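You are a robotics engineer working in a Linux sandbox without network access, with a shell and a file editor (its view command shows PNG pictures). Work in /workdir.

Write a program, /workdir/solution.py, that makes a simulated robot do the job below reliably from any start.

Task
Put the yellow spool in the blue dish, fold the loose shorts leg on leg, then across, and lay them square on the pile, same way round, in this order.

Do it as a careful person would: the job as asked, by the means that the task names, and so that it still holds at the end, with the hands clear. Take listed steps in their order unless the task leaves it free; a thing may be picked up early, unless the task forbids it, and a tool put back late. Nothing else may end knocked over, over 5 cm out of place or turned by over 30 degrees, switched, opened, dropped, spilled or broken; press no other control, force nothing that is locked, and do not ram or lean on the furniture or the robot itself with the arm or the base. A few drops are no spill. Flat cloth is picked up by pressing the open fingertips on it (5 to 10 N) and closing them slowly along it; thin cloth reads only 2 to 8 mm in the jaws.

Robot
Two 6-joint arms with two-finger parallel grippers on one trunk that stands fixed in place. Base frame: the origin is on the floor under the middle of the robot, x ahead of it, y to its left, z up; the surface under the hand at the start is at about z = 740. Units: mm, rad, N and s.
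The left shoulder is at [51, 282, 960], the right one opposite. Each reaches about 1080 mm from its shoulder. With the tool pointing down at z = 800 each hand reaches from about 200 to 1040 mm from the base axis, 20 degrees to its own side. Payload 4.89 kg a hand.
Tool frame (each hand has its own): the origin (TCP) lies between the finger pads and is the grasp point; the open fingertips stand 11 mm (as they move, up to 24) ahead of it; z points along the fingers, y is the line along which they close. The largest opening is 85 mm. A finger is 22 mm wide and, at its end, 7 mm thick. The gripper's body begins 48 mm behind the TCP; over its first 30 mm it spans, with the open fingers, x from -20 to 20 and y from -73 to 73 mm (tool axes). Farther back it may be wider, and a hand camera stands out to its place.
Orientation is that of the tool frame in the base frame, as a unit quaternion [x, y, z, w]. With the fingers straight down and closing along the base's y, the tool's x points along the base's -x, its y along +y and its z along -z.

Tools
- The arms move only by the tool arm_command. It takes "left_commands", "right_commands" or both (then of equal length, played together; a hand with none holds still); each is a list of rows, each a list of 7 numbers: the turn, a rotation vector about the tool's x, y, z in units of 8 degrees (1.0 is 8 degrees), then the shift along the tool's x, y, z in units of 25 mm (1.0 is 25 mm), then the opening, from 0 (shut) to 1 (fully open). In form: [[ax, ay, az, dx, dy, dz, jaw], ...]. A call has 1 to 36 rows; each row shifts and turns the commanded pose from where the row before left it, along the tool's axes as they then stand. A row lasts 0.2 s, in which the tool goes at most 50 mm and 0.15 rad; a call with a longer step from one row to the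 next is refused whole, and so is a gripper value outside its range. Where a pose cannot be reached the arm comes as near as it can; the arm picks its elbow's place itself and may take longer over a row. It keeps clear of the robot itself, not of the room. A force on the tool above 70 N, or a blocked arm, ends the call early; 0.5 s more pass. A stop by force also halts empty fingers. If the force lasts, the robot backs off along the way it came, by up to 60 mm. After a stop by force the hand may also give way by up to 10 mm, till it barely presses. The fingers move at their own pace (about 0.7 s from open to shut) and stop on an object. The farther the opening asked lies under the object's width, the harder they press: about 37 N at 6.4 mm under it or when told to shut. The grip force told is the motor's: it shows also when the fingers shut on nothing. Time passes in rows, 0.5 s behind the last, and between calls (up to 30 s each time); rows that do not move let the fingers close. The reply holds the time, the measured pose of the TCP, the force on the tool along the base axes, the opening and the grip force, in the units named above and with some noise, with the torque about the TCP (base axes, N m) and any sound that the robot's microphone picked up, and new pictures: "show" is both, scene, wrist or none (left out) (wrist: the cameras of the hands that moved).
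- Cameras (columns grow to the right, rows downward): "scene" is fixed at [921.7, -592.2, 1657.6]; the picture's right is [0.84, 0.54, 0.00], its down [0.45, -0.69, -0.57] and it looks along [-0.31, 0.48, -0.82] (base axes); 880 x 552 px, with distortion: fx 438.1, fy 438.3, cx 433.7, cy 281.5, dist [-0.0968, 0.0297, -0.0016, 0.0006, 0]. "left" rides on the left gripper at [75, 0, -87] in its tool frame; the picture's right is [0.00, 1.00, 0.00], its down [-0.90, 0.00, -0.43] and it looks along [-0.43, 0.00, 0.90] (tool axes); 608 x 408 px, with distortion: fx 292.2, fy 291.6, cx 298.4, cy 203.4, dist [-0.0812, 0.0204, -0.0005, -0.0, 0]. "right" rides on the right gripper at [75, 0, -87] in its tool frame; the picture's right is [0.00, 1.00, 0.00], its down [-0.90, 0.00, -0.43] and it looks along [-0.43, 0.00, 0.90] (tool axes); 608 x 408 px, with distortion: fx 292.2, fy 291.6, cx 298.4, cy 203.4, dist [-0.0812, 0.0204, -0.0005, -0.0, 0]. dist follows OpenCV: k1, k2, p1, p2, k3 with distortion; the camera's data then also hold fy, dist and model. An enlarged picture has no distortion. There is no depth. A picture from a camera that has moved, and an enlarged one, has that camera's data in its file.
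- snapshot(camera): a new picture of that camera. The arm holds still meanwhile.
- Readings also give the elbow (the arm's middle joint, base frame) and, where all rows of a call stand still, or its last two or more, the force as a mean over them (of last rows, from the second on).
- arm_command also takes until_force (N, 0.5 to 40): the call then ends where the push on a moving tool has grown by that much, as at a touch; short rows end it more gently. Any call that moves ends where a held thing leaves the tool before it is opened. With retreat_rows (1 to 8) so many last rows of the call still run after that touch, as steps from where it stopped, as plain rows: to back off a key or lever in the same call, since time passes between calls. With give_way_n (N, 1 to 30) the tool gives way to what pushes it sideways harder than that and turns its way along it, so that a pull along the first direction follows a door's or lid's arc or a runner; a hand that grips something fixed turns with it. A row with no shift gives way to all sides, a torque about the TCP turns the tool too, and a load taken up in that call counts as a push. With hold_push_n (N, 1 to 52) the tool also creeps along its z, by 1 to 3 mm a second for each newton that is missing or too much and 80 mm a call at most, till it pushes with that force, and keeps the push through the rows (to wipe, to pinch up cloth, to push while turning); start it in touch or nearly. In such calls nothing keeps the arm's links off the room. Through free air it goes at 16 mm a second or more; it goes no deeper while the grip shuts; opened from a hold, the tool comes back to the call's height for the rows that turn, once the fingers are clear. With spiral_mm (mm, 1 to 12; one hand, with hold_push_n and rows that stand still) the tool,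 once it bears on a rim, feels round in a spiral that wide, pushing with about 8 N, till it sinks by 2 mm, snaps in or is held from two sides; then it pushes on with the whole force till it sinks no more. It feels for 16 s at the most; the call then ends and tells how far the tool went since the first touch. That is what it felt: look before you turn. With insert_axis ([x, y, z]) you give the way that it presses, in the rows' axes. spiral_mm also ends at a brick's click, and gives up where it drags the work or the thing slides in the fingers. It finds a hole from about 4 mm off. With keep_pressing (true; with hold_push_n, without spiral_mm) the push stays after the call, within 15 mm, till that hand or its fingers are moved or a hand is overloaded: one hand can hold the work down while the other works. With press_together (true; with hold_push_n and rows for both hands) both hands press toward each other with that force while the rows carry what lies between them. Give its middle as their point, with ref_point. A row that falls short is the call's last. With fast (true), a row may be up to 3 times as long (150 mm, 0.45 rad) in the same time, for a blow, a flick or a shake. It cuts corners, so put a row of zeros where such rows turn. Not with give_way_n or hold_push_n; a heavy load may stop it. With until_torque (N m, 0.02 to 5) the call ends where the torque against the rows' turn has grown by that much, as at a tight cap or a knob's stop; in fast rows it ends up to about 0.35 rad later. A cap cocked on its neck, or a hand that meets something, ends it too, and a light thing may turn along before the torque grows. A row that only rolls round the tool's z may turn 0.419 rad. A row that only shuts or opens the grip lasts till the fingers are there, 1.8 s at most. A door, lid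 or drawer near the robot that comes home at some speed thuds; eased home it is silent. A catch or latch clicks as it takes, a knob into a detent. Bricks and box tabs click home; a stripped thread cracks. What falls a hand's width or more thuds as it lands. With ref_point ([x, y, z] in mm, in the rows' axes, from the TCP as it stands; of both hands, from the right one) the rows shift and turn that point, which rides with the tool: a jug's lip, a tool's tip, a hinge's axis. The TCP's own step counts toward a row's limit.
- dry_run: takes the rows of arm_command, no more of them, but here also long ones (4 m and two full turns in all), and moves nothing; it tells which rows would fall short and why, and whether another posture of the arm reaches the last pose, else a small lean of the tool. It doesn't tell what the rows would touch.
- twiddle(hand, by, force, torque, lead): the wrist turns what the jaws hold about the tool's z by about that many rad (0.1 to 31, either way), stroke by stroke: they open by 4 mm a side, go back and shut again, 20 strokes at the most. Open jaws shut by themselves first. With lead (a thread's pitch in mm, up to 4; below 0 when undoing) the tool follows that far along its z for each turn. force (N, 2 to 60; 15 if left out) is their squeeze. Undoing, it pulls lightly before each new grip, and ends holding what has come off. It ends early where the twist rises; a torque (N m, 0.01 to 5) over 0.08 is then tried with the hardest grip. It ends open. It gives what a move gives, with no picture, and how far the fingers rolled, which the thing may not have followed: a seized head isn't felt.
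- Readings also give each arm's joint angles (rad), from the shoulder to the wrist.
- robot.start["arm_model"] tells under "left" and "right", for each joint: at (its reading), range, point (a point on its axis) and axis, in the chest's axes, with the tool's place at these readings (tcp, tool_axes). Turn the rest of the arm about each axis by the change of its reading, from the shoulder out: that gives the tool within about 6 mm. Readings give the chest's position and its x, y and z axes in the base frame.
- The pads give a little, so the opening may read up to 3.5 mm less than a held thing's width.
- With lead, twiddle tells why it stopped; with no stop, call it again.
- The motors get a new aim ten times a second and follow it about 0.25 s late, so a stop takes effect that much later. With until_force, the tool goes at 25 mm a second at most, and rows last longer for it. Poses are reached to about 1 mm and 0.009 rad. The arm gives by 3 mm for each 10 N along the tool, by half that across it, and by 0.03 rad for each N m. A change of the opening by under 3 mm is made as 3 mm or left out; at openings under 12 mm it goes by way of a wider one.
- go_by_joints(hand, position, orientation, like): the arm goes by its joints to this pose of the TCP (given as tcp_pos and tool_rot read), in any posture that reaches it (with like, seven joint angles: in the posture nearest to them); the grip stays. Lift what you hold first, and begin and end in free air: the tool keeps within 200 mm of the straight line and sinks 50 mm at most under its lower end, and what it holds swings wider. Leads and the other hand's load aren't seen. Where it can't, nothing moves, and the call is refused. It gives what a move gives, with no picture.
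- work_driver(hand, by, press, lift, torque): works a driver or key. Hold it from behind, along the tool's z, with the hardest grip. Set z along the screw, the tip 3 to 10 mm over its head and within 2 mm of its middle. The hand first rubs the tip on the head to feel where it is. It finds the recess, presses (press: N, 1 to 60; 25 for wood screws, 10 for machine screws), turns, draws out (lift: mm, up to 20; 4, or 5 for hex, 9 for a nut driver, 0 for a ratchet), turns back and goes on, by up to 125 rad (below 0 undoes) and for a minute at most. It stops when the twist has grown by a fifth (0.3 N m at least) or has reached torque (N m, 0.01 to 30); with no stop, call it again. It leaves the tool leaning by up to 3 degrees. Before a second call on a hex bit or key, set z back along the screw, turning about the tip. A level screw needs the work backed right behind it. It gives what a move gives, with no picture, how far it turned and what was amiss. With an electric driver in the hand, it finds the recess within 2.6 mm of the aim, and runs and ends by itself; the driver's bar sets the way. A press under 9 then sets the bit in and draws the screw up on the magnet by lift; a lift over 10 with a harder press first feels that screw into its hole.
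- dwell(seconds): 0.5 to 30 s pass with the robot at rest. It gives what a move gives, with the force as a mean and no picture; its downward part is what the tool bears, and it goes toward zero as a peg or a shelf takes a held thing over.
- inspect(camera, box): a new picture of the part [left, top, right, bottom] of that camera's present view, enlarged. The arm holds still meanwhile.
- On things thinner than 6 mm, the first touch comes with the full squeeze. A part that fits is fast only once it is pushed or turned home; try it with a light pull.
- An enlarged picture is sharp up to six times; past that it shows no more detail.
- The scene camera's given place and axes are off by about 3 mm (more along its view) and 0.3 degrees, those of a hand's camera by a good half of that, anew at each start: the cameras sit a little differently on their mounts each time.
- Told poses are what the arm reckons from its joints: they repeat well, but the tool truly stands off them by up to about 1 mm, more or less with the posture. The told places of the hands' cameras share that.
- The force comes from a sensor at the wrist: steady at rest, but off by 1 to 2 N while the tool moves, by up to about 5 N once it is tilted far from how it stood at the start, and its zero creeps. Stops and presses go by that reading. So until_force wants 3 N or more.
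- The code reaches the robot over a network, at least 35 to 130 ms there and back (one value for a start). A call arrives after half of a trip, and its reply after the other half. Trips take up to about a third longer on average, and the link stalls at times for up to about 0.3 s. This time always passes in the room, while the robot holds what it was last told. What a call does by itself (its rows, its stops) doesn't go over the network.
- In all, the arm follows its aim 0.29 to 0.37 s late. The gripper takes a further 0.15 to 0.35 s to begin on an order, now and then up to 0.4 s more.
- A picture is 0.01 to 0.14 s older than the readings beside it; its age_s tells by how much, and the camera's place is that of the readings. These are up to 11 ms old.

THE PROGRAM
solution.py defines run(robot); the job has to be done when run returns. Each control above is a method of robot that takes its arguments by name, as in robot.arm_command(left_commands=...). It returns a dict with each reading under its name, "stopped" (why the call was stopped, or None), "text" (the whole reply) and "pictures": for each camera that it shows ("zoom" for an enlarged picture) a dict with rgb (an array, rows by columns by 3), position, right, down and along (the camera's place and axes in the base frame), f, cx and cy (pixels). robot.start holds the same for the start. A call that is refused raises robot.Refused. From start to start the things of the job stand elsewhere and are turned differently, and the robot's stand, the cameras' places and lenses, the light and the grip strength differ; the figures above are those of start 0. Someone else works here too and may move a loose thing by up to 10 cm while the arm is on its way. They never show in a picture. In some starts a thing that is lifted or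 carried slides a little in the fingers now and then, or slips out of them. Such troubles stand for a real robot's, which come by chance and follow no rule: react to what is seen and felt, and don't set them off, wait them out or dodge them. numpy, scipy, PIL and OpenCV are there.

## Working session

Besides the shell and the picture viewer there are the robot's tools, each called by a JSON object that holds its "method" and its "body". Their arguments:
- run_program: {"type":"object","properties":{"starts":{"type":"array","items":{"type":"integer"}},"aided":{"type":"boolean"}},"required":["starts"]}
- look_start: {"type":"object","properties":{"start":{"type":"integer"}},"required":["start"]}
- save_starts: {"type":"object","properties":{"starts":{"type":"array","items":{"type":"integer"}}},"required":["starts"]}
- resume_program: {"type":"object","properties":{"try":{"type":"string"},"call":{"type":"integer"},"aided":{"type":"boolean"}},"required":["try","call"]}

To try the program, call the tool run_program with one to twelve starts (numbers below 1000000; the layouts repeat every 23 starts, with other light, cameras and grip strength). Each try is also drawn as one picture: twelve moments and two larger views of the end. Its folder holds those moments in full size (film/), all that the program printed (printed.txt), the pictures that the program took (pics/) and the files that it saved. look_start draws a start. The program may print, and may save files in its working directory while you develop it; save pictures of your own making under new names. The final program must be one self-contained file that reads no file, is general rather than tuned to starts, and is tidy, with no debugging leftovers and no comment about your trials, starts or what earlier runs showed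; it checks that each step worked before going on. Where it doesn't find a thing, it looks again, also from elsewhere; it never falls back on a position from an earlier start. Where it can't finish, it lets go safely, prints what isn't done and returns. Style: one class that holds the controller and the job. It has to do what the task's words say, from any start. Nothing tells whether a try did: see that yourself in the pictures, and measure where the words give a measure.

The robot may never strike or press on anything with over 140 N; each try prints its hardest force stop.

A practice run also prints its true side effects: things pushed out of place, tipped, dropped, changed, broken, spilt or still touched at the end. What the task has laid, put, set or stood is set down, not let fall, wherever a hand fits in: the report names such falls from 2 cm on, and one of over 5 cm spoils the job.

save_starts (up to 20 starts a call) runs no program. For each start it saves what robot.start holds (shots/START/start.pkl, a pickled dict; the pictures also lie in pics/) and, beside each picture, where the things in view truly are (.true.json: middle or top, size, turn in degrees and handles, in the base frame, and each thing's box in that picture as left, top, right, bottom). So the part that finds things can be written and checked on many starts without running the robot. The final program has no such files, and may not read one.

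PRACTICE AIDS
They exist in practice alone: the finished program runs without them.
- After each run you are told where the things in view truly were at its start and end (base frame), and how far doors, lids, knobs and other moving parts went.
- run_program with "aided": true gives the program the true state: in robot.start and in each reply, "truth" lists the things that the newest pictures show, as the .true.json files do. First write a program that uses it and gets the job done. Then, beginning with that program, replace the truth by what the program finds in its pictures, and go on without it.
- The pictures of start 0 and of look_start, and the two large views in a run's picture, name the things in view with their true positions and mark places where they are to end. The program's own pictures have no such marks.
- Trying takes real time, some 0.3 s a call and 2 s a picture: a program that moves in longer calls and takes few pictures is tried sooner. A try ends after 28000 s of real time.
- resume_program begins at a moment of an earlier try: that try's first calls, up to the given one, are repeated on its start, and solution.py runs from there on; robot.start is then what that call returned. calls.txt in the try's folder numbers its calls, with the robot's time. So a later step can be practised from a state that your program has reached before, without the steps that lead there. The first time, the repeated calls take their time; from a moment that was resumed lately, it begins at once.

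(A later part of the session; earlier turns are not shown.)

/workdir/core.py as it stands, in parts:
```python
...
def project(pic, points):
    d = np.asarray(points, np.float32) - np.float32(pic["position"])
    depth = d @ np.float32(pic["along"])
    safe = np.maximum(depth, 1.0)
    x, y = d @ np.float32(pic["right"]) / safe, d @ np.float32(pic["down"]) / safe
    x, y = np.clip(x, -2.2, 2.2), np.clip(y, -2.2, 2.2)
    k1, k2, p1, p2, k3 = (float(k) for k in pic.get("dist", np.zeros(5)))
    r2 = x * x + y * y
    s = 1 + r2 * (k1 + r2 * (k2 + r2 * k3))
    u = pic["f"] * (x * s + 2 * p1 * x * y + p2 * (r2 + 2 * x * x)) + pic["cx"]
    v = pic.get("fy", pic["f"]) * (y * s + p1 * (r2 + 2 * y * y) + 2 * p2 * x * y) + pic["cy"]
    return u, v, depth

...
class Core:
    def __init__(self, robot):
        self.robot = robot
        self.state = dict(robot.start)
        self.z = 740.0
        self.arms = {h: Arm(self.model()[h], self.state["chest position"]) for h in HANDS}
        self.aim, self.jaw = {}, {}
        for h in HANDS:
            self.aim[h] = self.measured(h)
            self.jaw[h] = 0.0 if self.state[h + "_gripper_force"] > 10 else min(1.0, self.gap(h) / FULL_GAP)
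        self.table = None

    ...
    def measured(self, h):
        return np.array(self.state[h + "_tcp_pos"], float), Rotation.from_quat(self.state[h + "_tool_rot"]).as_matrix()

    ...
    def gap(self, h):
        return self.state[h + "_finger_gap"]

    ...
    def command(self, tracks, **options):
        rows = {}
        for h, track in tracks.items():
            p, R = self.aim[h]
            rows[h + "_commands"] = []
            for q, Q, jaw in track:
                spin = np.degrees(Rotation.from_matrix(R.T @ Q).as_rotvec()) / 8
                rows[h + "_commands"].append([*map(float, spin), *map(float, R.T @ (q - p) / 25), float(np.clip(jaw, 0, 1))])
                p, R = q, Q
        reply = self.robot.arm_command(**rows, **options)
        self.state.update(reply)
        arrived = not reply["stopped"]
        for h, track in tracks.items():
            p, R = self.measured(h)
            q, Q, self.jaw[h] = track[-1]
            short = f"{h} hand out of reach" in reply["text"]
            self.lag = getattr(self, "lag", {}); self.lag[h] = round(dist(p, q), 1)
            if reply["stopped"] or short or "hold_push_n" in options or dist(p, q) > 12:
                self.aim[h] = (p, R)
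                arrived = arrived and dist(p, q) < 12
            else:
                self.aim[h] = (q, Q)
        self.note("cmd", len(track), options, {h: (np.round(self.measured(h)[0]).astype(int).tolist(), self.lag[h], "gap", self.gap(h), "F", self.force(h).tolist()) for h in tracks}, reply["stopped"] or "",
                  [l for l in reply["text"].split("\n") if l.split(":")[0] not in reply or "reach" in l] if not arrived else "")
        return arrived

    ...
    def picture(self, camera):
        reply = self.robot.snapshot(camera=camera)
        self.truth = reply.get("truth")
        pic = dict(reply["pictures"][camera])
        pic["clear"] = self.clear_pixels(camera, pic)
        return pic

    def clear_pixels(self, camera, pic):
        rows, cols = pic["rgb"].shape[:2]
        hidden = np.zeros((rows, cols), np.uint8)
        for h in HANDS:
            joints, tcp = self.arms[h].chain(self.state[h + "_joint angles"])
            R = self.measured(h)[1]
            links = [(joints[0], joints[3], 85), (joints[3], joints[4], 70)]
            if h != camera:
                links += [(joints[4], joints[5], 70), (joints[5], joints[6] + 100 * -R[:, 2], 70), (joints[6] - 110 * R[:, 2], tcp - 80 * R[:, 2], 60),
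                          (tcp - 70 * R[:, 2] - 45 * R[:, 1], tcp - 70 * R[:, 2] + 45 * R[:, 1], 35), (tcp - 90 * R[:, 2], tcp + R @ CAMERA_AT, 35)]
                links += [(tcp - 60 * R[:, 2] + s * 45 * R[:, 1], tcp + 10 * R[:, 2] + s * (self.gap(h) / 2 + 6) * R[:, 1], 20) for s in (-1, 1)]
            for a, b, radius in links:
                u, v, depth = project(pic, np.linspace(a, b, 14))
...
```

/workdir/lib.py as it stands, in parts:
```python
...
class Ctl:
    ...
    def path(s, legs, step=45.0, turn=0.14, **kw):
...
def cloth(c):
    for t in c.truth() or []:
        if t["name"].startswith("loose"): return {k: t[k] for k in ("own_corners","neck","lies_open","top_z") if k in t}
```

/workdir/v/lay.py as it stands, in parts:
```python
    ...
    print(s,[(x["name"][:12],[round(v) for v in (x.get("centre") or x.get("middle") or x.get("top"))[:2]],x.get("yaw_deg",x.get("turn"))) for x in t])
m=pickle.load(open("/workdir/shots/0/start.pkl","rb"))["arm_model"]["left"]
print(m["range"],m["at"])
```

View /workdir/v/s.jpg

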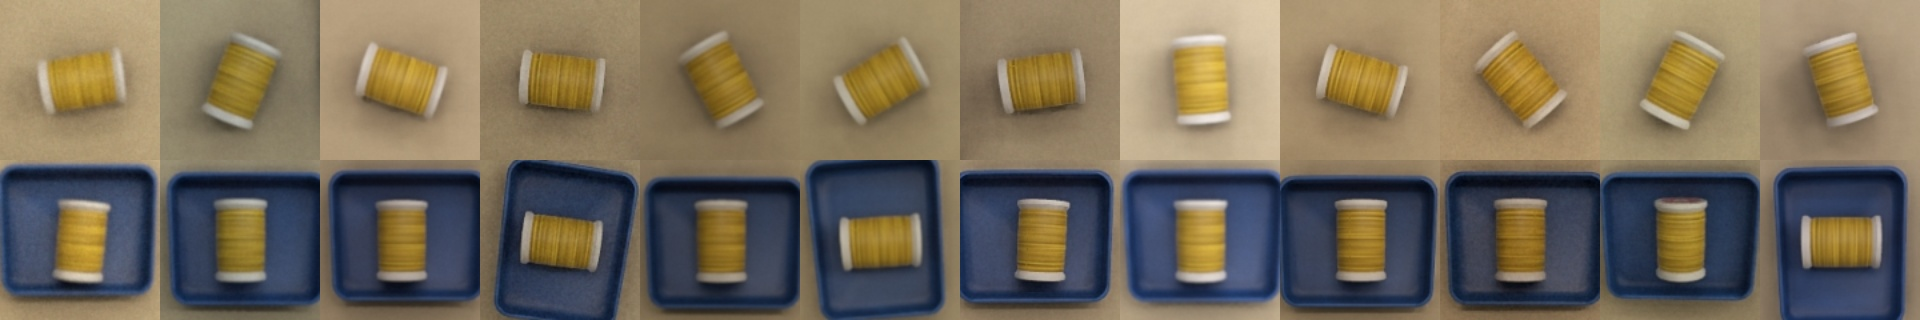

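```bash
cd /workdir; cat > job.py <<'EOF'
"""Puts the spool in the dish, spreads the loose shorts, folds them twice and lays them on the pile."""
import itertools
import math

import cv2
import numpy as np
from scipy import ndimage
from scipy.spatial.transform import Rotation

HANDS = ("left", "right")
OTHER = {"left": "right", "right": "left"}
SIDE = {"left": 1.0, "right": -1.0}
UP = np.array([0.0, 0.0, 1.0])

# The robot, in mm.
TOOL_DOWN = np.diag([-1.0, 1.0, -1.0])
FULL_GAP = 85.0
TIP_OPEN, TIP_SHUT = 11.0, 24.0
CAMERA_AT = np.array([75.0, 0.0, -87.0])
LINK_RADII = np.repeat([62.0, 62, 48, 46, 46, 44, 28, 25, 26], 7)
FINGER_LINK = np.repeat(np.arange(9), 7) == 7
ARM_ROOM = 32.0

# The things, in mm.
TABLE_TOP = 740.0
SPOOL_WIDTH = 35.0
LENGTH, WAIST, SPREAD, CROTCH, INSEAM_GAP = 470.0, 370.0, 560.0, 270.0, 90.0
SEAM = math.hypot(LENGTH, (SPREAD - WAIST) / 2)
FLARE = math.degrees(math.atan2((SPREAD - WAIST) / 2, LENGTH))

# The top view in which the table is charted.
CELL = 2.0
MAP_X, MAP_Y = (100.0, 1260.0), (-1360.0, 900.0)
GRID = np.dstack(np.meshgrid(np.arange(*MAP_X, CELL), np.arange(*MAP_Y, CELL), indexing="ij"))


def unit(v):
    v = np.asarray(v, float)
    return v / max(np.linalg.norm(v), 1e-9)


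def dist(a, b):
    return float(np.linalg.norm(np.asarray(a, float) - np.asarray(b, float)))


def heading(v):
    return math.degrees(math.atan2(v[1], v[0]))


def direction(angle):
    return np.array([math.cos(math.radians(angle)), math.sin(math.radians(angle))])


def left_of(v):
    return np.array([-v[1], v[0]])


def wrap(angle, period=360.0):
    return (angle + period / 2) % period - period / 2


def turn(axis, angle):
    return Rotation.from_rotvec(unit(axis) * math.radians(angle)).as_matrix()


def at(xy, z):
    return np.array([xy[0], xy[1], z], float)


def placed(points, origin, angle):
    """Points of a flat shape, turned by the angle and moved to the origin."""
    along = direction(angle)
    return np.asarray(origin) + np.asarray(points, float) @ np.array([along, left_of(along)])


def tool(yaw, lean=0.0, toward=0.0):
    """Fingers down and camera looking along yaw, with the fingertips leaning toward a heading."""
    return turn(at(direction(toward - 90), 0), lean) @ turn(UP, yaw) @ TOOL_DOWN


def yaw_of(rot):
    return heading(rot[:, 1]) - 90


def cell(p):
    return (np.asarray(p, float)[..., :2] - (MAP_X[0], MAP_Y[0])) / CELL


def world(c):
    return np.asarray(c, float) * CELL + (MAP_X[0], MAP_Y[0])


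def sample(layer, points):
    """The values of a top view layer at these places."""
    index = np.clip(np.round(cell(points)).astype(int), 0, np.array(layer.shape[:2]) - 1)
    return layer[index[..., 0], index[..., 1]]


def morph(mask, operation, radius):
    size = 2 * int(round(radius / CELL)) + 1
    return cv2.morphologyEx(mask.astype(np.uint8), operation, cv2.getStructuringElement(cv2.MORPH_ELLIPSE, (size, size))) > 0


def blur(layer, mm):
    return cv2.GaussianBlur(layer.astype(np.float32), (0, 0), mm / CELL)


def filled(polygon):
    mask = np.zeros(GRID.shape[:2], np.uint8)
    cv2.fillPoly(mask, [np.int32(np.round(cell(polygon)[:, ::-1] * 16))], 1, shift=4)
    return mask > 0


def distance_to(mask):
    return cv2.distanceTransform((~mask).astype(np.uint8), cv2.DIST_L2, 5) * CELL


def blobs(mask, least):
    """The connected parts of at least this area, largest first."""
    labels, _ = ndimage.label(mask)
    areas = np.bincount(labels.ravel())[1:] * CELL ** 2
    return [labels == i + 1 for i in np.argsort(-areas) if areas[i] >= least]


def resampled(polygon, step):
    """Evenly spaced points round a closed polygon."""
    closed = np.vstack([polygon, polygon[:1]])
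    run = np.r_[0, np.cumsum(np.linalg.norm(np.diff(closed, axis=0), axis=1))]
    marks = np.arange(0, run[-1], step)
    return np.c_[np.interp(marks, run, closed[:, 0]), np.interp(marks, run, closed[:, 1])]


def outline(mask):
    """The rim of a blob, anticlockwise, a point every 4 mm."""
    contour = max(cv2.findContours(mask.astype(np.uint8), cv2.RETR_EXTERNAL, cv2.CHAIN_APPROX_NONE)[0], key=len)
    rim = ndimage.gaussian_filter1d(world(contour[:, 0, ::-1]), 1.5, axis=0, mode="wrap")
    ahead = np.roll(rim, -1, axis=0)
    return resampled(rim if np.sum(rim[:, 0] * ahead[:, 1] - rim[:, 1] * ahead[:, 0]) > 0 else rim[::-1], 4.0)


def tangents(rim, reach=3):
    step = np.roll(rim, -reach, axis=0) - np.roll(rim, reach, axis=0)
    return step / np.maximum(np.linalg.norm(step, axis=1, keepdims=True), 1e-9)


def corners_of(rim, least=38.0):
    """The rim's outward corners, as (index, degrees of turn, direction into the blob)."""
    before, after = rim - np.roll(rim, 8, axis=0), np.roll(rim, -8, axis=0) - rim
    bend = wrap(np.degrees(np.arctan2(after[:, 1], after[:, 0]) - np.arctan2(before[:, 1], before[:, 0])))
    peaks = np.where((bend == ndimage.maximum_filter1d(bend, 13, mode="wrap")) & (bend > least))[0]
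    return [(i, bend[i], unit(unit(after[i]) - unit(before[i]))) for i in peaks]


def project(pic, points):
    offset = np.asarray(points, np.float32) - np.float32(pic["position"])
    depth = offset @ np.float32(pic["along"])
    x, y = (np.clip(offset @ np.float32(pic[axis]) / np.maximum(depth, 1.0), -2.2, 2.2) for axis in ("right", "down"))
    k1, k2, p1, p2, k3 = (float(k) for k in pic.get("dist", np.zeros(5)))
    r2 = x * x + y * y
    radial = 1 + r2 * (k1 + r2 * (k2 + r2 * k3))
    u = pic["f"] * (x * radial + 2 * p1 * x * y + p2 * (r2 + 2 * x * x)) + pic["cx"]
    v = pic.get("fy", pic["f"]) * (y * radial + p1 * (r2 + 2 * y * y) + 2 * p2 * x * y) + pic["cy"]
    return u, v, depth


def back_project(pic, pixels, z):
    """Where the rays through these pixels meet the height z."""
    lens = np.array([[pic["f"], 0, pic["cx"]], [0, pic.get("fy", pic["f"]), pic["cy"]], [0, 0, 1]])
    flat = cv2.undistortPoints(np.asarray(pixels, float).reshape(-1, 1, 2), lens, np.asarray(pic.get("dist", np.zeros(5)), float))[:, 0]
    rays = flat[:, :1] * pic["right"] + flat[:, 1:] * pic["down"] + pic["along"]
    return pic["position"] + rays * ((z - pic["position"][2]) / rays[:, 2:])


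def shorts_outline():
    """The spread shorts, anticlockwise, with the waist's middle at the origin and the legs along x."""
    half = [(0, -WAIST / 2), (LENGTH, -SPREAD / 2), (LENGTH, -INSEAM_GAP / 2)]
    return np.array(half + [(CROTCH, 0)] + [(s, -t) for s, t in half[::-1]])


class Job:
    """The controller and the job. A step that goes wrong raises RuntimeError, and the job looks again."""

    def __init__(self, robot):
        self.robot = robot
        self.state = dict(robot.start)
        self.arms = {h: self.measure_arm(self.model()[h]) for h in HANDS}
        self.aim = {h: self.measured(h) for h in HANDS}
        self.jaw = {h: 0.0 if self.state[h + "_gripper_force"] > 10 else min(1.0, self.gap(h) / FULL_GAP) for h in HANDS}
        self.table = None
        self.dish = None
        self.pile = None
        self.room = None
        self.shorts_at = None

    def model(self):  #DEV
        return self.robot.start["arm_model"]  #DEV

    # ---------------------------------------------------------------- the arms' geometry

    def measure_arm(self, model):
        arm = {name: np.array(value, float) for name, value in model.items()}
        point, axis = arm["point"], arm["axis"]
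        arm["chest"] = np.array(self.state["chest position"], float)
        arm["base"] = point[0] + arm["chest"]
        arm["offset"] = float((point[5] - point[0]) @ axis[1])
        arm["upper"] = np.linalg.norm(np.cross(point[3] - point[1], axis[1]))
        arm["fore"] = np.linalg.norm(np.cross(point[4] - point[3], axis[1]))
        arm["wrist"] = np.linalg.norm(np.cross(point[6] - point[5], axis[6]))
        arm["hand"] = abs(float((arm["tcp"] - point[5]) @ axis[6]))
        return arm

    def joints(self, h):
        """The places of an arm's joints at its present angles."""
        arm = self.arms[h]
        rot, shift, places = np.eye(3), arm["chest"], []
        for point, axis, angle in zip(arm["point"], arm["axis"], np.array(self.state[h + "_joint angles"]) - arm["at"]):
            places.append(rot @ point + shift)
            step = Rotation.from_rotvec(axis * angle).as_matrix()
            rot, shift = rot @ step, shift + rot @ (point - step @ point)
        return places

    def posture(self, h, pos, rot, limit=0.985):
        """Balls that fill the arm's links at this pose, or None where it is out of reach or meets the table."""
        arm, z = self.arms[h], rot[:, 2]
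        wrist = pos - arm["hand"] * z - arm["base"]
        radius = math.hypot(wrist[0], wrist[1])
        if radius < abs(arm["offset"]) + 45:
            return None
        out = at(direction(heading(wrist) - math.degrees(math.asin(arm["offset"] / radius))), 0)
        link = unit((z @ out) * UP - z[2] * out)
        cuff = wrist - arm["wrist"] * link
        span = math.hypot(cuff @ out, cuff[2])
        if not 0.25 < span / (arm["upper"] + arm["fore"]) < limit or rot[:, 0] @ link > 0.95:
            return None
        rise = math.atan2(cuff[2], cuff @ out) + math.acos((span ** 2 + arm["upper"] ** 2 - arm["fore"] ** 2) / (2 * span * arm["upper"]))
        elbow = arm["upper"] * (math.cos(rise) * out + math.sin(rise) * UP)
        inward, tip, across = at(left_of(out), 0) * arm["offset"], pos - arm["base"], 40 * rot[:, 1]
        ends = np.array([(inward, elbow + inward), (elbow + inward, elbow), (elbow, cuff - inward), (cuff - 1.4 * inward, cuff),
                         (cuff - 55 * link, wrist), (wrist - 55 * z, tip - 90 * z), (tip - 50 * z - across, tip - 50 * z + across),
                         (tip - 50 * z, tip), (tip - 90 * z, tip + rot @ CAMERA_AT)])
        balls = arm["base"] + (ends[:, :1] + (ends[:, 1:] - ends[:, :1]) * np.linspace(0, 1, 7)[:, None]).reshape(-1, 3)
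        return balls if np.all((balls[:, 2] - LINK_RADII > TABLE_TOP - 3) | FINGER_LINK) else None

    @staticmethod
    def apart(balls, others, room=ARM_ROOM):
        return (np.linalg.norm(balls[:, None] - others, axis=2) - LINK_RADII[:, None] - LINK_RADII).min() > room

    def outward(self, h, p):
        return heading(np.asarray(p)[:2] - self.arms[h]["base"][:2])

    def reach_for(self, h, p, yaw=None, jaw=None):
        """The most upright pose at p with about this yaw, or None."""
        out = self.outward(h, p)
        yaw = out if yaw is None else out + np.clip(wrap(yaw - out), -110, 110)
        for lean in range(0, 85, 4):
            rot = tool(yaw, lean, out)
            if self.posture(h, p, rot, 0.972) is not None:
                return p, rot, jaw
        return None

    # ---------------------------------------------------------------- moving

    def measured(self, h):
        return np.array(self.state[h + "_tcp_pos"], float), Rotation.from_quat(self.state[h + "_tool_rot"]).as_matrix()

    def pos(self, h):
        return self.aim[h][0].copy()

    def gap(self, h):
        return self.state[h + "_finger_gap"]

    def tracks(self, legs, start=None):
        """Rows of (position, rotation, jaw) for both hands. A leg maps hands to such a triple, in which None keeps
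        a part as it is; its "step" is the most mm in a row, and its "rows" the least number of rows."""
        now = {h: (*(start or self.aim)[h][:2], self.jaw[h]) for h in HANDS}
        tracks = {h: [] for h in HANDS}
        for leg in legs:
            goal = {h: tuple(old if new is None else new for old, new in zip(now[h], (*leg.get(h, ()), None, None, None))) for h in HANDS}
            spin = {h: Rotation.from_matrix(now[h][1].T @ goal[h][1]).as_rotvec() for h in HANDS}
            count = max(leg.get("rows", 1), *(math.ceil(max(dist(goal[h][0], now[h][0]) / leg.get("step", 48), np.linalg.norm(spin[h]) / 0.145)) for h in HANDS))
            shares = np.arange(1, count + 1) / count
            for h in HANDS:
                (p, rot, jaw), (q, _, new_jaw) = now[h], goal[h]
                turns = Rotation.from_rotvec(np.outer(shares, spin[h])).as_matrix()
                tracks[h] += [(p + t * (q - p), rot @ step, jaw + t * (new_jaw - jaw)) for t, step in zip(shares, turns)]
            now = goal
        return tracks

    def feasible(self, legs, start=None):
        """Whether the arms reach all along these legs and keep apart."""
        if any(pose is None for leg in legs for pose in leg.values()):
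            return False
        tracks = self.tracks(legs, start)
        for row in list(zip(*tracks.values()))[::-2]:
            balls = [self.posture(h, p, rot, 0.994) for h, (p, rot, _) in zip(HANDS, row)]
            if balls[0] is None or balls[1] is None or not self.apart(*balls):
                return False
        return True

    def move(self, *legs, **options):
        """Plays the legs. Returns whether a touch that was asked for ended them."""
        if any(pose is None for leg in legs for pose in leg.values()):
            raise RuntimeError("a place is out of reach")
        tracks = {h: track for h, track in self.tracks(legs).items() if any(h in leg for leg in legs)}
        for first in range(0, max(map(len, tracks.values())), 36):
            commands = {}
            for h, track in tracks.items():
                (p, rot), rows = self.aim[h], []
                for q, new_rot, jaw in track[first:first + 36]:
                    spin = np.degrees(Rotation.from_matrix(rot.T @ new_rot).as_rotvec()) / 8
                    rows.append([float(v) for v in (*spin, *rot.T @ (q - p) / 25, np.clip(jaw, 0, 1))])
                    p, rot, self.jaw[h] = q, new_rot, jaw
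                commands[h + "_commands"], self.aim[h] = rows, (p, rot)
            self.state.update(self.robot.arm_command(**commands, **options))
            stopped = self.state["stopped"]
            miss = max(dist(self.measured(h)[0], self.pos(h)) for h in tracks)
            self.log_move(commands, options, miss)  #DEV
            if stopped or miss > 12 or "hold_push_n" in options or "out of reach" in self.state["text"]:
                self.aim.update({h: self.measured(h) for h in tracks})
            if stopped and "until_force" in options:
                return True
            if stopped or (miss > 30 and "hold_push_n" not in options):
                raise RuntimeError(stopped or "a hand fell short")
        return False

    def rest_pose(self, h):
        return np.array([430.0, SIDE[h] * 520, TABLE_TOP + 400]), tool(0)

    def travel(self, goals):
        """Takes empty hands through free air to these poses, one by way of its rest pose where the arms would meet."""
        rests = {h: self.rest_pose(h) for h in goals}
        ways = [[goals]]
        for h in goals:
            others = {o: pose for o, pose in goals.items() if o != h}
            ways += [[{h: goals[h]}, goals], [{h: rests[h], **others}, goals], [{h: rests[h]}, {h: rests[h], **others}, goals]]
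        ways += [[rests, goals]] + [[rests, {h: goals[h]}, goals] for h in goals]
        self.move(*next((legs for legs in ways if self.feasible(legs)), [rests, goals]))

    def raised(self, hands, by):
        return {h: (self.pos(h) + by * UP,) for h in hands}

    # ---------------------------------------------------------------- seeing

    def picture(self, h):
        reply = self.robot.snapshot(camera=h)
        self.truth = reply.get("truth")  #DEV
        pic = dict(reply["pictures"][h])
        pic["clear"] = self.clear_pixels(h, pic)
        rgb = cv2.GaussianBlur(pic["rgb"].astype(np.float32), (0, 0), 0.7)
        some = rgb[::3, ::3][pic["clear"][::3, ::3]]
        warmth = some[:, 0] - some[:, 2]
        wood = np.median(some[warmth > 0.75 * np.percentile(warmth, 90)], axis=0)
        pic["tint"], pic["warmth"] = rgb / wood, (rgb[..., 0] - rgb[..., 2]) / (wood[0] - wood[2])
        return pic

    def clear_pixels(self, camera, pic):
        """The pixels that the robot itself does not fill."""
        hidden = np.zeros(pic["rgb"].shape[:2], np.uint8)
        for h in HANDS:
            joints, (tcp, rot) = self.joints(h), self.measured(h)
            y, z, half = rot[:, 1], rot[:, 2], self.gap(h) / 2
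            links = [(joints[0], joints[3], 85), (joints[3], joints[4], 70)]
            if h == camera:
                tip = TIP_SHUT + 3 if half < 38 else TIP_OPEN + 4
                finger = list(itertools.product((-14, 14), (half - 3, half + 13), (tip, -25)))
                knuckle = [(x, *yz) for x in (-18, 18) for yz in ((half + 4, -15), (half + 28, -15), (80, -48), (half / 2 + 8, -60), (80, -60))]
                for part, side in itertools.product((finger, knuckle), (-1, 1)):
                    u, v, _ = project(pic, tcp + np.array(part) * (1, side, 1) @ rot.T)
                    cv2.fillConvexPoly(hidden, cv2.convexHull(np.int32(np.c_[u, v])), 1)
            else:
                links += [(joints[4], joints[5], 70), (joints[5], joints[6] - 100 * z, 70), (joints[6] - 110 * z, tcp - 80 * z, 60),
                          (tcp - 70 * z - 45 * y, tcp - 70 * z + 45 * y, 35), (tcp - 90 * z, tcp + rot @ CAMERA_AT, 35)]
                links += [(tcp - 60 * z + side * 45 * y, tcp + 10 * z + side * (half + 6) * y, 20) for side in (-1, 1)]
            for start, end, radius in links:
                for u, v, depth in zip(*project(pic, np.linspace(start, end, 14))):
                    slant = 1 + ((u - pic["cx"]) ** 2 + (v - pic["cy"]) ** 2) / pic["f"] ** 2 / 2
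                    if depth > 40 and slant < 3:
                        cv2.circle(hidden, (int(u), int(v)), int(radius * slant * pic["f"] / depth), 1, -1)
        hidden[:2], hidden[int(len(hidden) * 0.96):], hidden[:, :2], hidden[:, -2:] = 1, 1, 1, 1
        return hidden == 0

    def chart(self, pics, height=4.0):
        """The top view at this height over the table: tint and warmth, both 1 on bare wood, and what was seen."""
        points = np.dstack([GRID, np.full(GRID.shape[:2], TABLE_TOP + height)])
        tint, warmth = np.ones(GRID.shape[:2] + (3,), np.float32), np.ones(GRID.shape[:2], np.float32)
        best = np.full(GRID.shape[:2], np.inf, np.float32)
        for pic in pics:
            u, v, depth = (a.astype(np.float32) for a in project(pic, points))
            cost = np.hypot(1.5 * np.linalg.norm(GRID - pic["position"][:2], axis=2), pic["position"][2] - TABLE_TOP)
            use = (cv2.remap(pic["clear"].astype(np.uint8), u, v, cv2.INTER_NEAREST) > 0) & (depth > 30) & (cost < best)
            tint[use], warmth[use] = (cv2.remap(pic[layer], u, v, cv2.INTER_LINEAR)[use] for layer in ("tint", "warmth"))
            best[use] = cost[use]
        return {"tint": tint, "warmth": warmth, "seen": np.isfinite(best)}

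    def view_pose(self, h, target, height, back=0.0):
        """An open-handed pose whose camera has the target in the middle of what the fingers leave free."""
        target = np.asarray(target, float)
        for back in np.arange(back, 600, 20.0):
            eye = at(target - back * direction(self.outward(h, target)), TABLE_TOP + height)
            ray = unit(at(target, TABLE_TOP) - eye)
            side = unit(np.array([0.0, 1.0, 0.0]) - ray * ray[1])
            rot = np.column_stack([np.cross(side, ray), side, ray]) @ turn([0, 1, 0], 10)
            if self.posture(h, eye - rot @ CAMERA_AT, rot, 0.975) is not None:
                return eye - rot @ CAMERA_AT, rot, 1.0
        return (*self.rest_pose(h), 1.0)

    def look_from(self, targets, height):
        self.travel({h: self.view_pose(h, target, height) for h, target in targets.items()})
        return [self.picture(h) for h in targets]

    def on_table(self, points, margin=0.0):
        return np.all((points > self.table[0] + margin) & (points < self.table[1] - margin), axis=-1)

    def cloth_in(self, view):
        tint = view["tint"]
        grey = view["seen"] & (view["warmth"] < 0.42) & (tint.mean(2) < 0.85) & self.on_table(GRID, 6)
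        blue = morph((tint[..., 2] > 2.6 * tint[..., 0]) & (tint[..., 2] > 0.4), cv2.MORPH_OPEN, 4)
        grey &= ~morph(blue, cv2.MORPH_DILATE, 14)
        return morph(morph(grey, cv2.MORPH_OPEN, 2), cv2.MORPH_CLOSE, 3)

    def colour_blob(self, pic, colour):
        """The pixels of the largest yellow or blue thing on the table, or None."""
        red, green, blue = np.moveaxis(pic["tint"], 2, 0)
        hit = (blue < 0.55 * red) & (green > 0.7 * red) & (red > 0.35) if colour == "yellow" else (blue > 2.6 * red) & (blue > 0.35)
        hit = cv2.morphologyEx((hit & pic["clear"]).astype(np.uint8), cv2.MORPH_OPEN, np.ones((3, 3), np.uint8))
        count, labels, stats, middles = cv2.connectedComponentsWithStats(hit)
        best, most = None, 250.0 if colour == "yellow" else 2000.0
        for i in range(1, count):
            p = back_project(pic, middles[i], TABLE_TOP + 18)[0]
            area = stats[i, cv2.CC_STAT_AREA] * ((p - pic["position"]) @ pic["along"] / pic["f"]) ** 2
            if area > most and self.on_table(p[:2]):
                best, most = labels == i, area
        return best

    def spot_spool(self, pic):
        """The spool's middle and the heading of its axis, or None."""
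        thread = self.colour_blob(pic, "yellow")
        if thread is None:
            return None
        white = (pic["tint"][..., 2] > 1.17 * pic["tint"][..., 0]) & (pic["tint"][..., 0] > 0.7) & pic["clear"]
        body, whole = (back_project(pic, np.argwhere(part)[:, ::-1], TABLE_TOP + SPOOL_WIDTH / 2)[:, :2] for part in (thread, thread | white))
        whole = whole[np.linalg.norm(whole - body.mean(0), axis=1) < 40]
        return body.mean(0), heading(np.linalg.eigh(np.cov(whole.T))[1][:, 1])

    def spot_dish(self, pic):
        """The dish's middle and the heading of its long side, or None unless all of it shows."""
        blue = self.colour_blob(pic, "blue")
        if blue is None or not pic["clear"][cv2.dilate(blue.astype(np.uint8), np.ones((5, 5), np.uint8)) > 0].all():
            return None
        middle, size, angle = cv2.minAreaRect(back_project(pic, np.argwhere(blue)[:, ::-1], TABLE_TOP + 16)[:, :2].astype(np.float32))
        return np.array(middle), angle + (90 if size[1] > size[0] else 0)

    def survey(self):
        """Finds the table, the loose shorts and the pile."""
        pics = []
        for x, height in ((520, 700), (700, 640), (420, 640)):
            pics += self.look_from({"left": (x, 330), "right": (x, -480)}, height)
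            view = self.chart(pics)
            wood = blobs(morph(view["seen"] & (view["warmth"] > 0.6), cv2.MORPH_OPEN, 10), 0)[0]
            rows, columns = (np.where(sums > 0.3 * sums.max())[0] for sums in (wood.sum(1), wood.sum(0)))
            self.table = world([(rows[0], columns[0]), (rows[-1], columns[-1])])
            garments = blobs(self.cloth_in(view), 15000)[:2]
            edge_seen = all(sample(view["seen"], np.array([x, 0.0])) for x in (self.table[0, 0] - 12, self.table[1, 0] + 12))
            self.show("survey", view, self.cloth_in(view)); self.note(self.table.tolist(), edge_seen)  #DEV
            if len(garments) == 2 and edge_seen:
                break
        if len(garments) < 2:
            raise RuntimeError("the shorts or the pile are not in sight")
        loose, self.pile = sorted(garments, key=lambda m: m.sum() / np.prod(cv2.minAreaRect(np.float32(np.argwhere(m)))[1]) + m.sum() * CELL ** 2 / 1e5)
        self.shorts_at = GRID[loose].mean(0)
        return pics

    def search(self, spot, pics, name):
        """What spot finds in these pictures, or else from other places over the table."""
        near, far = self.table[:, 0]
        for x, y in [(None, None), (near + 250, 150), (far - 250, 150), (near + 250, 500), (far - 250, 500)]:
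            if x is not None:
                pics = self.look_from({"left": (x, max(y, 250)), "right": (x, -y - 100)}, 550)
            found = [(dist(thing[0], pic["position"][:2]), thing) for pic in pics for thing in [spot(pic)] if thing]
            if found:
                return min(found, key=lambda f: f[0])[1]
        raise RuntimeError(f"the {name} is not in sight")

    # ---------------------------------------------------------------- the spool

    def grip_rotation(self, h, p, closing, near_yaw):
        """The most upright rotation at p whose fingers close along this heading."""
        return self.reach_for(h, p, near_yaw + wrap(closing - 90 - near_yaw, 180))[1]

    def close_look(self, h, spot, place, name, height=280):
        pics = self.look_from({h: place}, height)
        return self.search(spot, pics, name)

    def put_spool_in_dish(self, pics):
        spool = self.search(self.spot_spool, pics, "spool")
        self.dish = self.search(self.spot_dish, pics, "dish")
        for attempt in range(7):
            h = min(HANDS, key=lambda h: max(dist(p, self.arms[h]["base"][:2]) for p in (spool[0], self.dish[0])))
            self.travel({OTHER[h]: self.rest_pose(OTHER[h])})
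            self.dish = self.close_look(h, self.spot_dish, self.dish[0], "dish", 320)
            spool = self.close_look(h, self.spot_spool, spool[0], "spool")
            self.note("spool", spool, "dish", self.dish)  #DEV
            if self.in_dish(spool[0]):
                return
            try:
                self.carry_spool(h, spool)
                spool = self.dish
            except RuntimeError as error:
                self.note("spool error", error)  #DEV
                self.move({h: (None, None, 0.7)}, self.raised([h], 90))
        raise RuntimeError("the spool is not in the dish")

    def in_dish(self, p):
        return np.all(np.abs(placed(p - self.dish[0], (0, 0), -self.dish[1])) < (42, 34))

    def carry_spool(self, h, spool):
        grip_z, carry_z = TABLE_TOP + 26, TABLE_TOP + 68
        rot = self.grip_rotation(h, at(spool[0], grip_z), spool[1] + 90, self.outward(h, spool[0]))
        self.travel({h: (at(spool[0], grip_z + 90), rot, 0.85)})
        seen = self.spot_spool(self.picture(h))
        if seen is None or dist(seen[0], spool[0]) > 12:
            raise RuntimeError("the spool has moved")
        self.move({h: (at(spool[0], grip_z),), "step": 25}, {h: ()}, {h: (None, None, 0.0)})
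        self.move({h: (at(spool[0], carry_z),), "step": 20})
        self.expect_spool(h)
        for _ in range(3):
            rot = self.grip_rotation(h, at(self.dish[0], grip_z), self.dish[1], yaw_of(rot))
            self.move({h: (at(self.dish[0], carry_z), rot), "step": 35})
            if self.over_dish(h):
                break
            self.move({h: (at(self.dish[0], carry_z + 150),), "step": 30})
            self.dish = self.spot_dish(self.picture(h)) or self.dish
        self.expect_spool(h)
        self.move({h: (at(self.dish[0], grip_z + 5),), "step": 15}, {"rows": 2})
        self.move({h: (None, None, 0.58)}, {h: (at(self.dish[0], grip_z + 95),), "step": 25})

    def over_dish(self, h):
        """Whether the hand's camera shows blue where the dish is expected."""
        view = self.chart([self.picture(h)], 10)
        inside = filled(placed([(-45, -35), (45, -35), (45, 35), (-45, 35)], *self.dish))
        around = morph(inside, cv2.MORPH_DILATE, 60) & ~morph(inside, cv2.MORPH_DILATE, 30)
        blue = view["tint"][..., 2] > 2.0 * view["tint"][..., 0]
        wood = view["warmth"] > 0.5
        self.note("over dish", (inside & view["seen"]).sum(), (inside & view["seen"] & blue).sum(), (around & view["seen"] & blue).sum())  #DEV
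        return (inside & view["seen"] & blue).sum() > 300 > (around & view["seen"] & blue).sum()

    def expect_spool(self, h):
        if not SPOOL_WIDTH - 12 < self.gap(h) < SPOOL_WIDTH + 22:
            raise RuntimeError("the spool is not in the hand")

    # ---------------------------------------------------------------- seeing the shorts

    def mark_obstacles(self):
        self.room = distance_to(self.pile | filled(placed([(-58, -48), (58, -48), (58, 48), (-58, 48)], *self.dish)))

    def loose_cloth(self, view):
        parts = blobs(self.cloth_in(view) & (self.room > 22), 3000)
        return ndimage.binary_fill_holes(parts[0]) if parts else None

    def look_at_shorts(self):
        """The top view and the shorts' silhouette in it, from as many places as it takes to see all round them."""
        pics, middle, cloth = [], self.shorts_at, None
        for shift in (0, 1, 2):
            x = np.clip(middle[0], self.table[0, 0] + 250, self.table[1, 0] - 250)
            ahead = (40, -170, 170)[shift]
            pics += self.look_from({"left": (x + ahead, max(middle[1] + 190, 130)), "right": (x - ahead, min(middle[1] - 190, 0))}, 660)
            view = self.chart(pics)
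            cloth = self.loose_cloth(view)
            if cloth is not None and view["seen"][morph(cloth, cv2.MORPH_DILATE, 10) & self.on_table(GRID)].all():
                break
        if cloth is None:
            raise RuntimeError("the shorts are not in sight")
        self.shorts_at = GRID[cloth].mean(0)
        self.keep("look", pics); self.show("look", view, cloth)  #DEV
        return view, cloth

    @staticmethod
    def stripes(view, cloth):
        """The stripes' heading, doubled, as complex numbers of size up to one."""
        light = np.log(view["tint"].mean(2) + 0.02)
        dx, dy = np.gradient(blur(light, 1.5) - blur(light, 5))
        inner = morph(cloth, cv2.MORPH_ERODE, 9)
        cosine, sine, energy = (blur(part * inner, 9) for part in (dy * dy - dx * dx, -2 * dx * dy, dx * dx + dy * dy))
        return (cosine + 1j * sine) / (energy + 1e-7)

    def edges(self, view, cloth):
        """Stretches of the rim between two corners that look like an outer seam or the waist, best first."""
        rim = outline(cloth)
        along = tangents(rim)
        inward = along @ [[0, 1], [-1, 0]]
        grain = sample(self.stripes(view, cloth), rim + 22 * inward) / (along @ [1, 1j]) ** 2
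        found = []
        for (first, bend, _), (last, other_bend, _) in itertools.permutations(corners_of(rim), 2):
            stretch = np.arange(first, last + (len(rim) if last < first else 0) + 1) % len(rim)
            chord, match = dist(rim[first], rim[last]), grain[stretch[5:-5]].mean() if len(stretch) > 50 else 0
            detour = 4.0 * (len(stretch) - 1) / chord - 1
            for kind, length, agreement in (("seam", SEAM, match.real), ("waist", WAIST, -match.real)):
                score = agreement - 2 * detour - (abs(chord - length) / 90) ** 2 + min(bend, other_bend, 80) / 200
                if score > 0.55 and agreement > 0.4:
                    found.append({"kind": kind, "score": score, "ends": rim[[first, last]], "hem_first": match.imag < 0,
                                  "info": (round(chord), round(detour, 2), round(abs(match), 2), round(math.degrees(np.angle(match)) / 2), round(bend), round(other_bend))})
        return sorted(found, key=lambda edge: -edge["score"])

    def fit(self, shape, cloth, angles=range(0, 360, 30)):
        """Where this outline lies best on the silhouette: origin, angle, and how far the two rims are apart at most."""
        rim, model = outline(cloth), resampled(np.asarray(shape, float), 4.0)
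        centre = GRID[filled(placed(shape, (400, 0), 0))].mean(0) - (400, 0)
        best = None
        for angle in angles:
            origin = GRID[cloth].mean(0) - placed(centre, (0, 0), angle)
            for _ in range(20):
                points = placed(model, origin, angle)
                gaps = np.linalg.norm(points[:, None] - rim[::2], axis=2)
                nearest, weight = rim[::2][gaps.argmin(1)], 1 / (1 + (gaps.min(1) / 12) ** 2)
                here, there = (np.average(p, axis=0, weights=weight) for p in (model, nearest))
                angle = math.degrees(np.angle(np.sum(weight * ((nearest - there) @ [1, 1j]) * ((model - here) @ [1, -1j]))))
                origin = there - placed(here, (0, 0), angle)
            if best is None or weight.mean() > best[0]:
                best = weight.mean(), origin, angle, max(gaps.min(0).max(), gaps.min(1).max())
        return best[1:]

    # ---------------------------------------------------------------- handling cloth

    def grips(self, h, xy, closing, strict=1.0, rest=0.0):
        """Poses that put level fingertips on the cloth at xy, as (cost, pose, balls), cheapest first."""
        found = []
        for twist, lean in itertools.product(range(0, 360, 30), (0, 13, -13, 26, -26, 38, -38, -48)):
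            yaw = closing - 90 + twist
            rot = tool(yaw, lean, yaw)
            p = at(xy, TABLE_TOP + rest + 6 + 11 * abs(math.sin(math.radians(lean)))) - 20 * rot[:, 2]
            balls = self.posture(h, p, rot, 0.982)
            if balls is not None and self.posture(h, p + 70 * UP, rot, 0.99) is not None:
                cost = strict * abs(wrap(twist, 180)) / 30 + abs(lean) / 16 + abs(wrap(yaw - self.outward(h, xy))) / 100
                found.append((cost, (p, rot), balls))
        return sorted(found, key=lambda grip: grip[0])

    def grip_pairs(self, spots, closing, strict=1.0):
        """Pairs of grips, one for each hand, that keep the arms apart, as (cost, poses), cheapest first."""
        choices = [self.grips(h, spots[h], closing, strict)[:30] for h in HANDS]
        for left, right in sorted(itertools.product(*choices), key=lambda pair: pair[0][0] + pair[1][0]):
            if self.apart(left[2], right[2], ARM_ROOM + 8):
                yield left[0] + right[0], {"left": left[1], "right": right[1]}

    def pinch(self, poses, opening=46.0, push=7.0):
        """Presses the open fingertips on the cloth, shuts them and lifts a little."""
        self.travel({h: (p + 70 * UP, rot, opening / FULL_GAP) for h, (p, rot) in poses.items()})
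        self.move({"step": 25, **{h: (p,) for h, (p, _) in poses.items()}})
        self.move({"rows": 2}, {"rows": 3, **{h: (None, None, 0.0) for h in poses}}, hold_push_n=push)
        self.move({"step": 15, **self.raised(poses, 30)})
        self.expect_cloth(poses)

    def holds(self, h):
        return self.jaw[h] == 0 and self.gap(h) > 1.0

    def expect_cloth(self, hands):
        if not all(self.holds(h) for h in hands):
            raise RuntimeError("the shorts are not in the hand")

    def release(self, hands, opening=40.0):
        self.move({h: (None, None, opening / FULL_GAP) for h in hands}, {"step": 25, **self.raised(hands, 75)})

    def clutter(self, points, room=45.0):
        """How badly cloth at these points would hang off the table or crowd the dish and the pile."""
        off = np.maximum(np.maximum(self.table[0] + 20 - points, points - self.table[1] + 25), 0).max(-1)
        crowd = np.maximum(room - sample(self.room, points), 0)
        return (off ** 2 + 4 * crowd ** 2).mean(-1) / 20

    def spots(self, step=30):
        (near, _), (far, left) = self.table
        return np.array(list(itertools.product(np.arange(near, far - 50, step), np.arange(-450, left + 250, step))))

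    def reach(self, h, points):
        return np.linalg.norm(points - self.arms[h]["base"][:2], axis=-1)

    def trail(self, h, top, low, run, tail):
        """Lets the shorts hang from one hand and drags their lowest corner out on the table, toward the other hand.
        The hand sinks from top to low over the run, which leaves the corner about tail behind it."""
        other, plans = OTHER[h], []
        band = np.array(list(itertools.product(np.linspace(-tail - 90, -0.3 * low, 7), (-130, 0, 130))))
        for angle in SIDE[h] * np.arange(45, 136, 15):
            way, ends = direction(angle), self.spots()
            cost = self.clutter(ends[:, None] + placed(band, (0, 0), angle)) + abs(abs(angle) - 90) / 15
            cost += (np.maximum(self.reach(other, ends - tail * way) - 720, 0) / 80) ** 2
            cost += (np.maximum(self.reach(h, ends - run * way) - 780, 0) / 80) ** 2
            cost += (np.maximum(420 - (ends - np.array([[0], [run]])[:, None] * way)[..., 0].min(0), 0) / 50) ** 2
            plans += [(cost[i], ends[i], way) for i in np.argsort(cost)[:12]]
        for _, end, way in sorted(plans, key=lambda plan: plan[0]):
            lift = self.pos(h)[:2] + 0.3 * (end - run * way - self.pos(h)[:2])
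            legs = [{h: self.reach_for(h, at(lift, TABLE_TOP + 300)), other: self.rest_pose(other)},
                    {h: self.reach_for(h, at(end - run * way, TABLE_TOP + top))}, {"rows": 2},
                    {h: self.reach_for(h, at(end - run / 2 * way, TABLE_TOP + (top + low) / 2)), "step": 42},
                    {h: self.reach_for(h, at(end, TABLE_TOP + low)), other: self.view_pose(other, end - (tail + 20) * way, 480, 60), "step": 42}]
            if self.feasible(legs):
                self.note("trail", h, end, heading(way), _)  #DEV
                self.move(*legs)
                self.expect_cloth([h])
                return way
        raise RuntimeError("no room to hang the shorts")

    def take_tail(self, h, way):
        """Pinches the corner that trails farthest behind the other hand."""
        pics = [self.picture(h)]
        view = self.chart(pics, 8)
        cloth = self.loose_cloth(view)
        self.keep("tail", pics)  #DEV
        if cloth is None:
            raise RuntimeError("no corner of the shorts is in sight")
        rim = outline(cloth)
        tips = [(rim[i] @ -way + 0.5 * min(bend, 100), rim[i] + 22 * inward, inward) for i, bend, inward in corners_of(rim, 25)
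                if sample(view["seen"], rim[i] - 15 * inward)]
        self.show("tail", view, cloth, [max(tips, key=lambda tip: tip[0])[1]] if tips else [])  #DEV
        for _, spot, inward in sorted(tips, key=lambda tip: -tip[0])[:2]:
            for _, (p, rot), _ in self.grips(h, spot, heading(inward) + 90, 0.6)[:12]:
                if self.feasible([{h: (p + 70 * UP, rot)}, {h: (p,)}]):
                    return self.pinch({h: (p, rot)})
        raise RuntimeError("no corner of the shorts is within reach")

    def pair_at(self, middle, z, span, angle, yaws):
        """Both hands at the ends of a level line, of which the left end lies at this heading from the middle."""
        return {h: self.reach_for(h, at(middle + SIDE[h] * span / 2 * direction(angle), z), yaws[h]) for h in HANDS}

    def lay_plans(self, span, drop, footprint, bias):
        """Places for laying what hangs from both hands away from the robot, best first, as (middle, heading). The footprint
        is given from the middle of the hands, x along their way; bias adds to the cost of such places."""
        plans, ends = [], self.spots(25)
        for angle in range(-30, 31, 5):
            way = direction(angle)
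            cost = self.clutter(ends[:, None] + placed(footprint, (0, 0), angle)) + bias(ends, angle)
            for h in HANDS:
                hand = ends + SIDE[h] * span / 2 * left_of(way)
                cost += (np.maximum(self.reach(h, hand) - 900, 0) / 60) ** 2 + 100 * (self.reach(h, hand) > 1040)
                cost += 100 * (hand[:, 0] > self.table[1, 0] - 55) + (np.maximum(280 - (hand - (drop + 40) * way)[:, 0], 0) / 30) ** 2
            plans += [(cost[i], ends[i], angle) for i in np.argsort(cost)[:6]]
        return [plan[1:] for plan in sorted(plans, key=lambda plan: plan[0])]

    def lay_legs(self, poses, end, angle, span, drop):
        """The legs that lift the shorts from these grips till they hang, and those that lay them down to end here."""
        (left, _), (right, _) = poses["left"], poses["right"]
        line, held = heading(left - right), dist(left, right)
        swing, way = wrap(angle + 90 - line), direction(angle)
        start = end - (drop + 70) * way
        start = start + max(0.0, 300 + abs(way[1]) * span / 2 - start[0]) * way
        middle, height = (left + right)[:2] / 2, max(left[2], right[2]) - TABLE_TOP

        def pair(place, z, width, share=1.0):
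            return self.pair_at(place, TABLE_TOP + z, width, line + share * swing, {h: yaw_of(poses[h][1]) + share * swing for h in HANDS})

        lift = [pair(middle + share * (start - middle), height + rise * (drop + 30 - height), min(held, span), share)
                for share, rise in ((0.3, 0.2), (0.65, 0.6), (1.0, 1.0))]
        down = [{"step": 36, **pair(start + share * (end - start), z, span)} for share, z in ((0.5, 0.48 * drop), (0.93, 55), (1.0, 30))]
        return lift, down

    def stretch(self, most):
        """Draws the hands apart till the cloth between them is taut."""
        line = self.pos("left") - self.pos("right")
        gain = (most - np.linalg.norm(line)) / 2
        if gain > 4:
            wide = {h: self.reach_for(h, self.pos(h) + SIDE[h] * gain * unit(line), yaw_of(self.aim[h][1])) for h in HANDS}
            self.move({"step": 10, **wide}, until_force=4)
        self.expect_cloth(HANDS)
        return dist(self.pos("left"), self.pos("right"))

    # ---------------------------------------------------------------- spreading the shorts

    def shake_out(self, cloth):
        """Works from any grip to two far corners, by taking the lowest one in turn, and lays the shorts by those."""
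        depth = distance_to(~cloth)
        if cloth.sum() * CELL ** 2 < 60000:
            p = at(GRID[depth > 0.8 * depth.max()].mean(0), TABLE_TOP + 75)
            self.travel({"left": self.reach_for("left", p + 100 * UP, 0, 1.0), "right": self.rest_pose("right")})
            self.move({"left": (p,), "step": 25}, {"left": (None, None, 0.0), "rows": 4}, {"rows": 2})
            self.move(self.raised(["left"], 60))
            self.expect_cloth(["left"])
        else:
            rim = outline(cloth)
            tips = [(bend + dist(rim[i], self.shorts_at) / 4, self.grips("left", rim[i] + 22 * inward, heading(inward) + 90, 0.6))
                    for i, bend, inward in corners_of(rim)]
            self.travel({"right": self.rest_pose("right")})
            self.pinch({"left": max((tip for tip in tips if tip[1]), key=lambda tip: tip[0])[1][0][1]})
        self.take_tail("right", self.trail("left", 570, 190, 660, 400))
        self.move({"left": (None, None, 0.7), **self.raised(["right"], 40)}, self.raised(HANDS, 60))
        self.take_tail("left", self.trail("right", 680, 340, 560, 440))
        self.lay_by_far_corners()

    def lay_by_far_corners(self):
        footprint = np.array(list(itertools.product(np.linspace(-470, 10, 6), np.linspace(-300, 300, 7))))
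        for end, angle in self.lay_plans(580, 500, footprint, lambda ends, angle: ((ends[:, 1] - 60) / 80) ** 2 + (angle / 12) ** 2):
            lift, down = self.lay_legs(self.aim, end, angle, 580, 500)
            if self.feasible(lift + down):
                self.note("diagonal lay", end, angle)  #DEV
                self.move(*lift)
                span = min(self.stretch(700) - 20, 600)
                self.note("span", span)  #DEV
                self.move(*self.lay_legs(self.aim, end, angle, span, 500)[1])
                self.release(HANDS)
                self.shorts_at = end - 220 * direction(angle)
                return
        raise RuntimeError("no room to lay the shorts")

    def edge_spots(self, edge, cloth):
        """Where to pinch the two ends of an edge."""
        inside, along = distance_to(~cloth), unit(edge["ends"][1] - edge["ends"][0])
        spots = []
        for end, sign in zip(edge["ends"], (1, -1)):
            wish = end + sign * 20 * along + 14 * left_of(along)
            near = GRID[(inside >= 13) & (np.abs(GRID - wish).max(2) < 70)]
            spots.append(near[np.linalg.norm(near - wish, axis=1).argmin()])
        return spots

    def lay_by_edge(self, edge, cloth):
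        """Lifts the shorts by both ends of an outer seam or of the waist and lays them flat. False if the arms can't."""
        spots, options = self.edge_spots(edge, cloth), []
        for left, right in ((0, 1), (1, 0)):
            pairs = self.grip_pairs({"left": spots[left], "right": spots[right]}, heading(spots[0] - spots[1]), 0.5)
            options += [(cost + abs(wrap(heading(spots[left] - spots[right]) - 90)) / 45, poses, left) for cost, poses in itertools.islice(pairs, 6)]
        plans = {}
        for _, poses, left in sorted(options, key=lambda option: option[0]):
            shape = shorts_outline()
            hem_left = edge["hem_first"] == (left == 0)
            ends = shape[[-1, 0]][::-1] if edge["kind"] == "waist" else shape[[1, 0]] if hem_left else shape[[-1, -2]]
            ends = ends[::-1] if edge["kind"] == "seam" else ends[::-1]
            footprint = placed(resampled(shape, 60) - ends.mean(0), (12, 0), 90 - heading(ends[0] - ends[1]))
            if footprint[:, 0].mean() > 0:
                footprint[:, 0] = 24 - footprint[:, 0]
            span, drop = dist(*ends) - 75, -footprint[:, 0].min() + 30
            square = 0 if edge["kind"] == "waist" else FLARE if hem_left else -FLARE
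            if left not in plans:
                plans[left] = self.lay_plans(span, drop, footprint, lambda ends, angle: ((ends[:, 1] - 100) / 150) ** 2 + ((angle - square) / 12) ** 2)
            for end, angle in plans[left][:8]:
                lift, down = self.lay_legs({h: (p + 30 * UP, rot) for h, (p, rot) in poses.items()}, end, angle, span, drop)
                if self.feasible([{h: (p + 70 * UP, rot) for h, (p, rot) in poses.items()}], poses) and self.feasible(lift + down, poses):
                    self.note("edge lay", edge, "hem left", hem_left, end, angle, span, drop, {h: (np.round(p), round(yaw_of(r)), round(math.degrees(math.acos(-r[2, 2])))) for h, (p, r) in poses.items()})  #DEV
                    self.pinch(poses)
                    self.move(*self.lay_legs(self.aim, end, angle, span, drop)[0])
                    span = self.stretch(span + 70) - 8
                    self.note("span", span)  #DEV
                    self.move(*self.lay_legs(self.aim, end, angle, span, drop)[1])
                    self.release(HANDS)
                    self.shorts_at = end - drop / 2 * direction(angle)
                    return True
        return False

    def put_down(self):
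        """Lays down whatever cloth is still held, in the free part of the table, and opens the hands."""
        self.aim = {h: self.measured(h) for h in HANDS}
        holders = [h for h in HANDS if self.holds(h)]
        for h in HANDS:
            if h not in holders or h != holders[0]:
                self.move({h: (None, None, 0.6)}, {h: self.reach_for(h, at(self.pos(h), max(self.pos(h)[2], TABLE_TOP + 120)), yaw_of(self.aim[h][1]))})
                self.travel({h: self.rest_pose(h)})
        for h in holders[:1]:
            spots = self.spots()
            ring = np.array([230 * direction(angle) for angle in range(0, 360, 30)])
            spot = spots[np.argmin(self.clutter(spots[:, None] + ring) + (np.linalg.norm(spots - (self.table[0, 0] + 280, 120), axis=1) / 100) ** 2)]
            if self.pos(h)[2] > TABLE_TOP + 120:
                self.move({h: self.reach_for(h, at(spot, self.pos(h)[2]))}, {h: self.reach_for(h, at(spot, TABLE_TOP + 90))})
                self.shorts_at = spot
            self.release([h])

    def spread_shorts(self, rounds=6):
        for attempt in range(rounds):
            try:
                view, cloth = self.look_at_shorts()
                origin, angle, misfit = self.fit(shorts_outline(), cloth)
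                edges = self.edges(view, cloth)
                self.note("fit", origin, angle, misfit, "area", cloth.sum() * 4, "edges", edges)  #DEV
                if misfit < 30:
                    return
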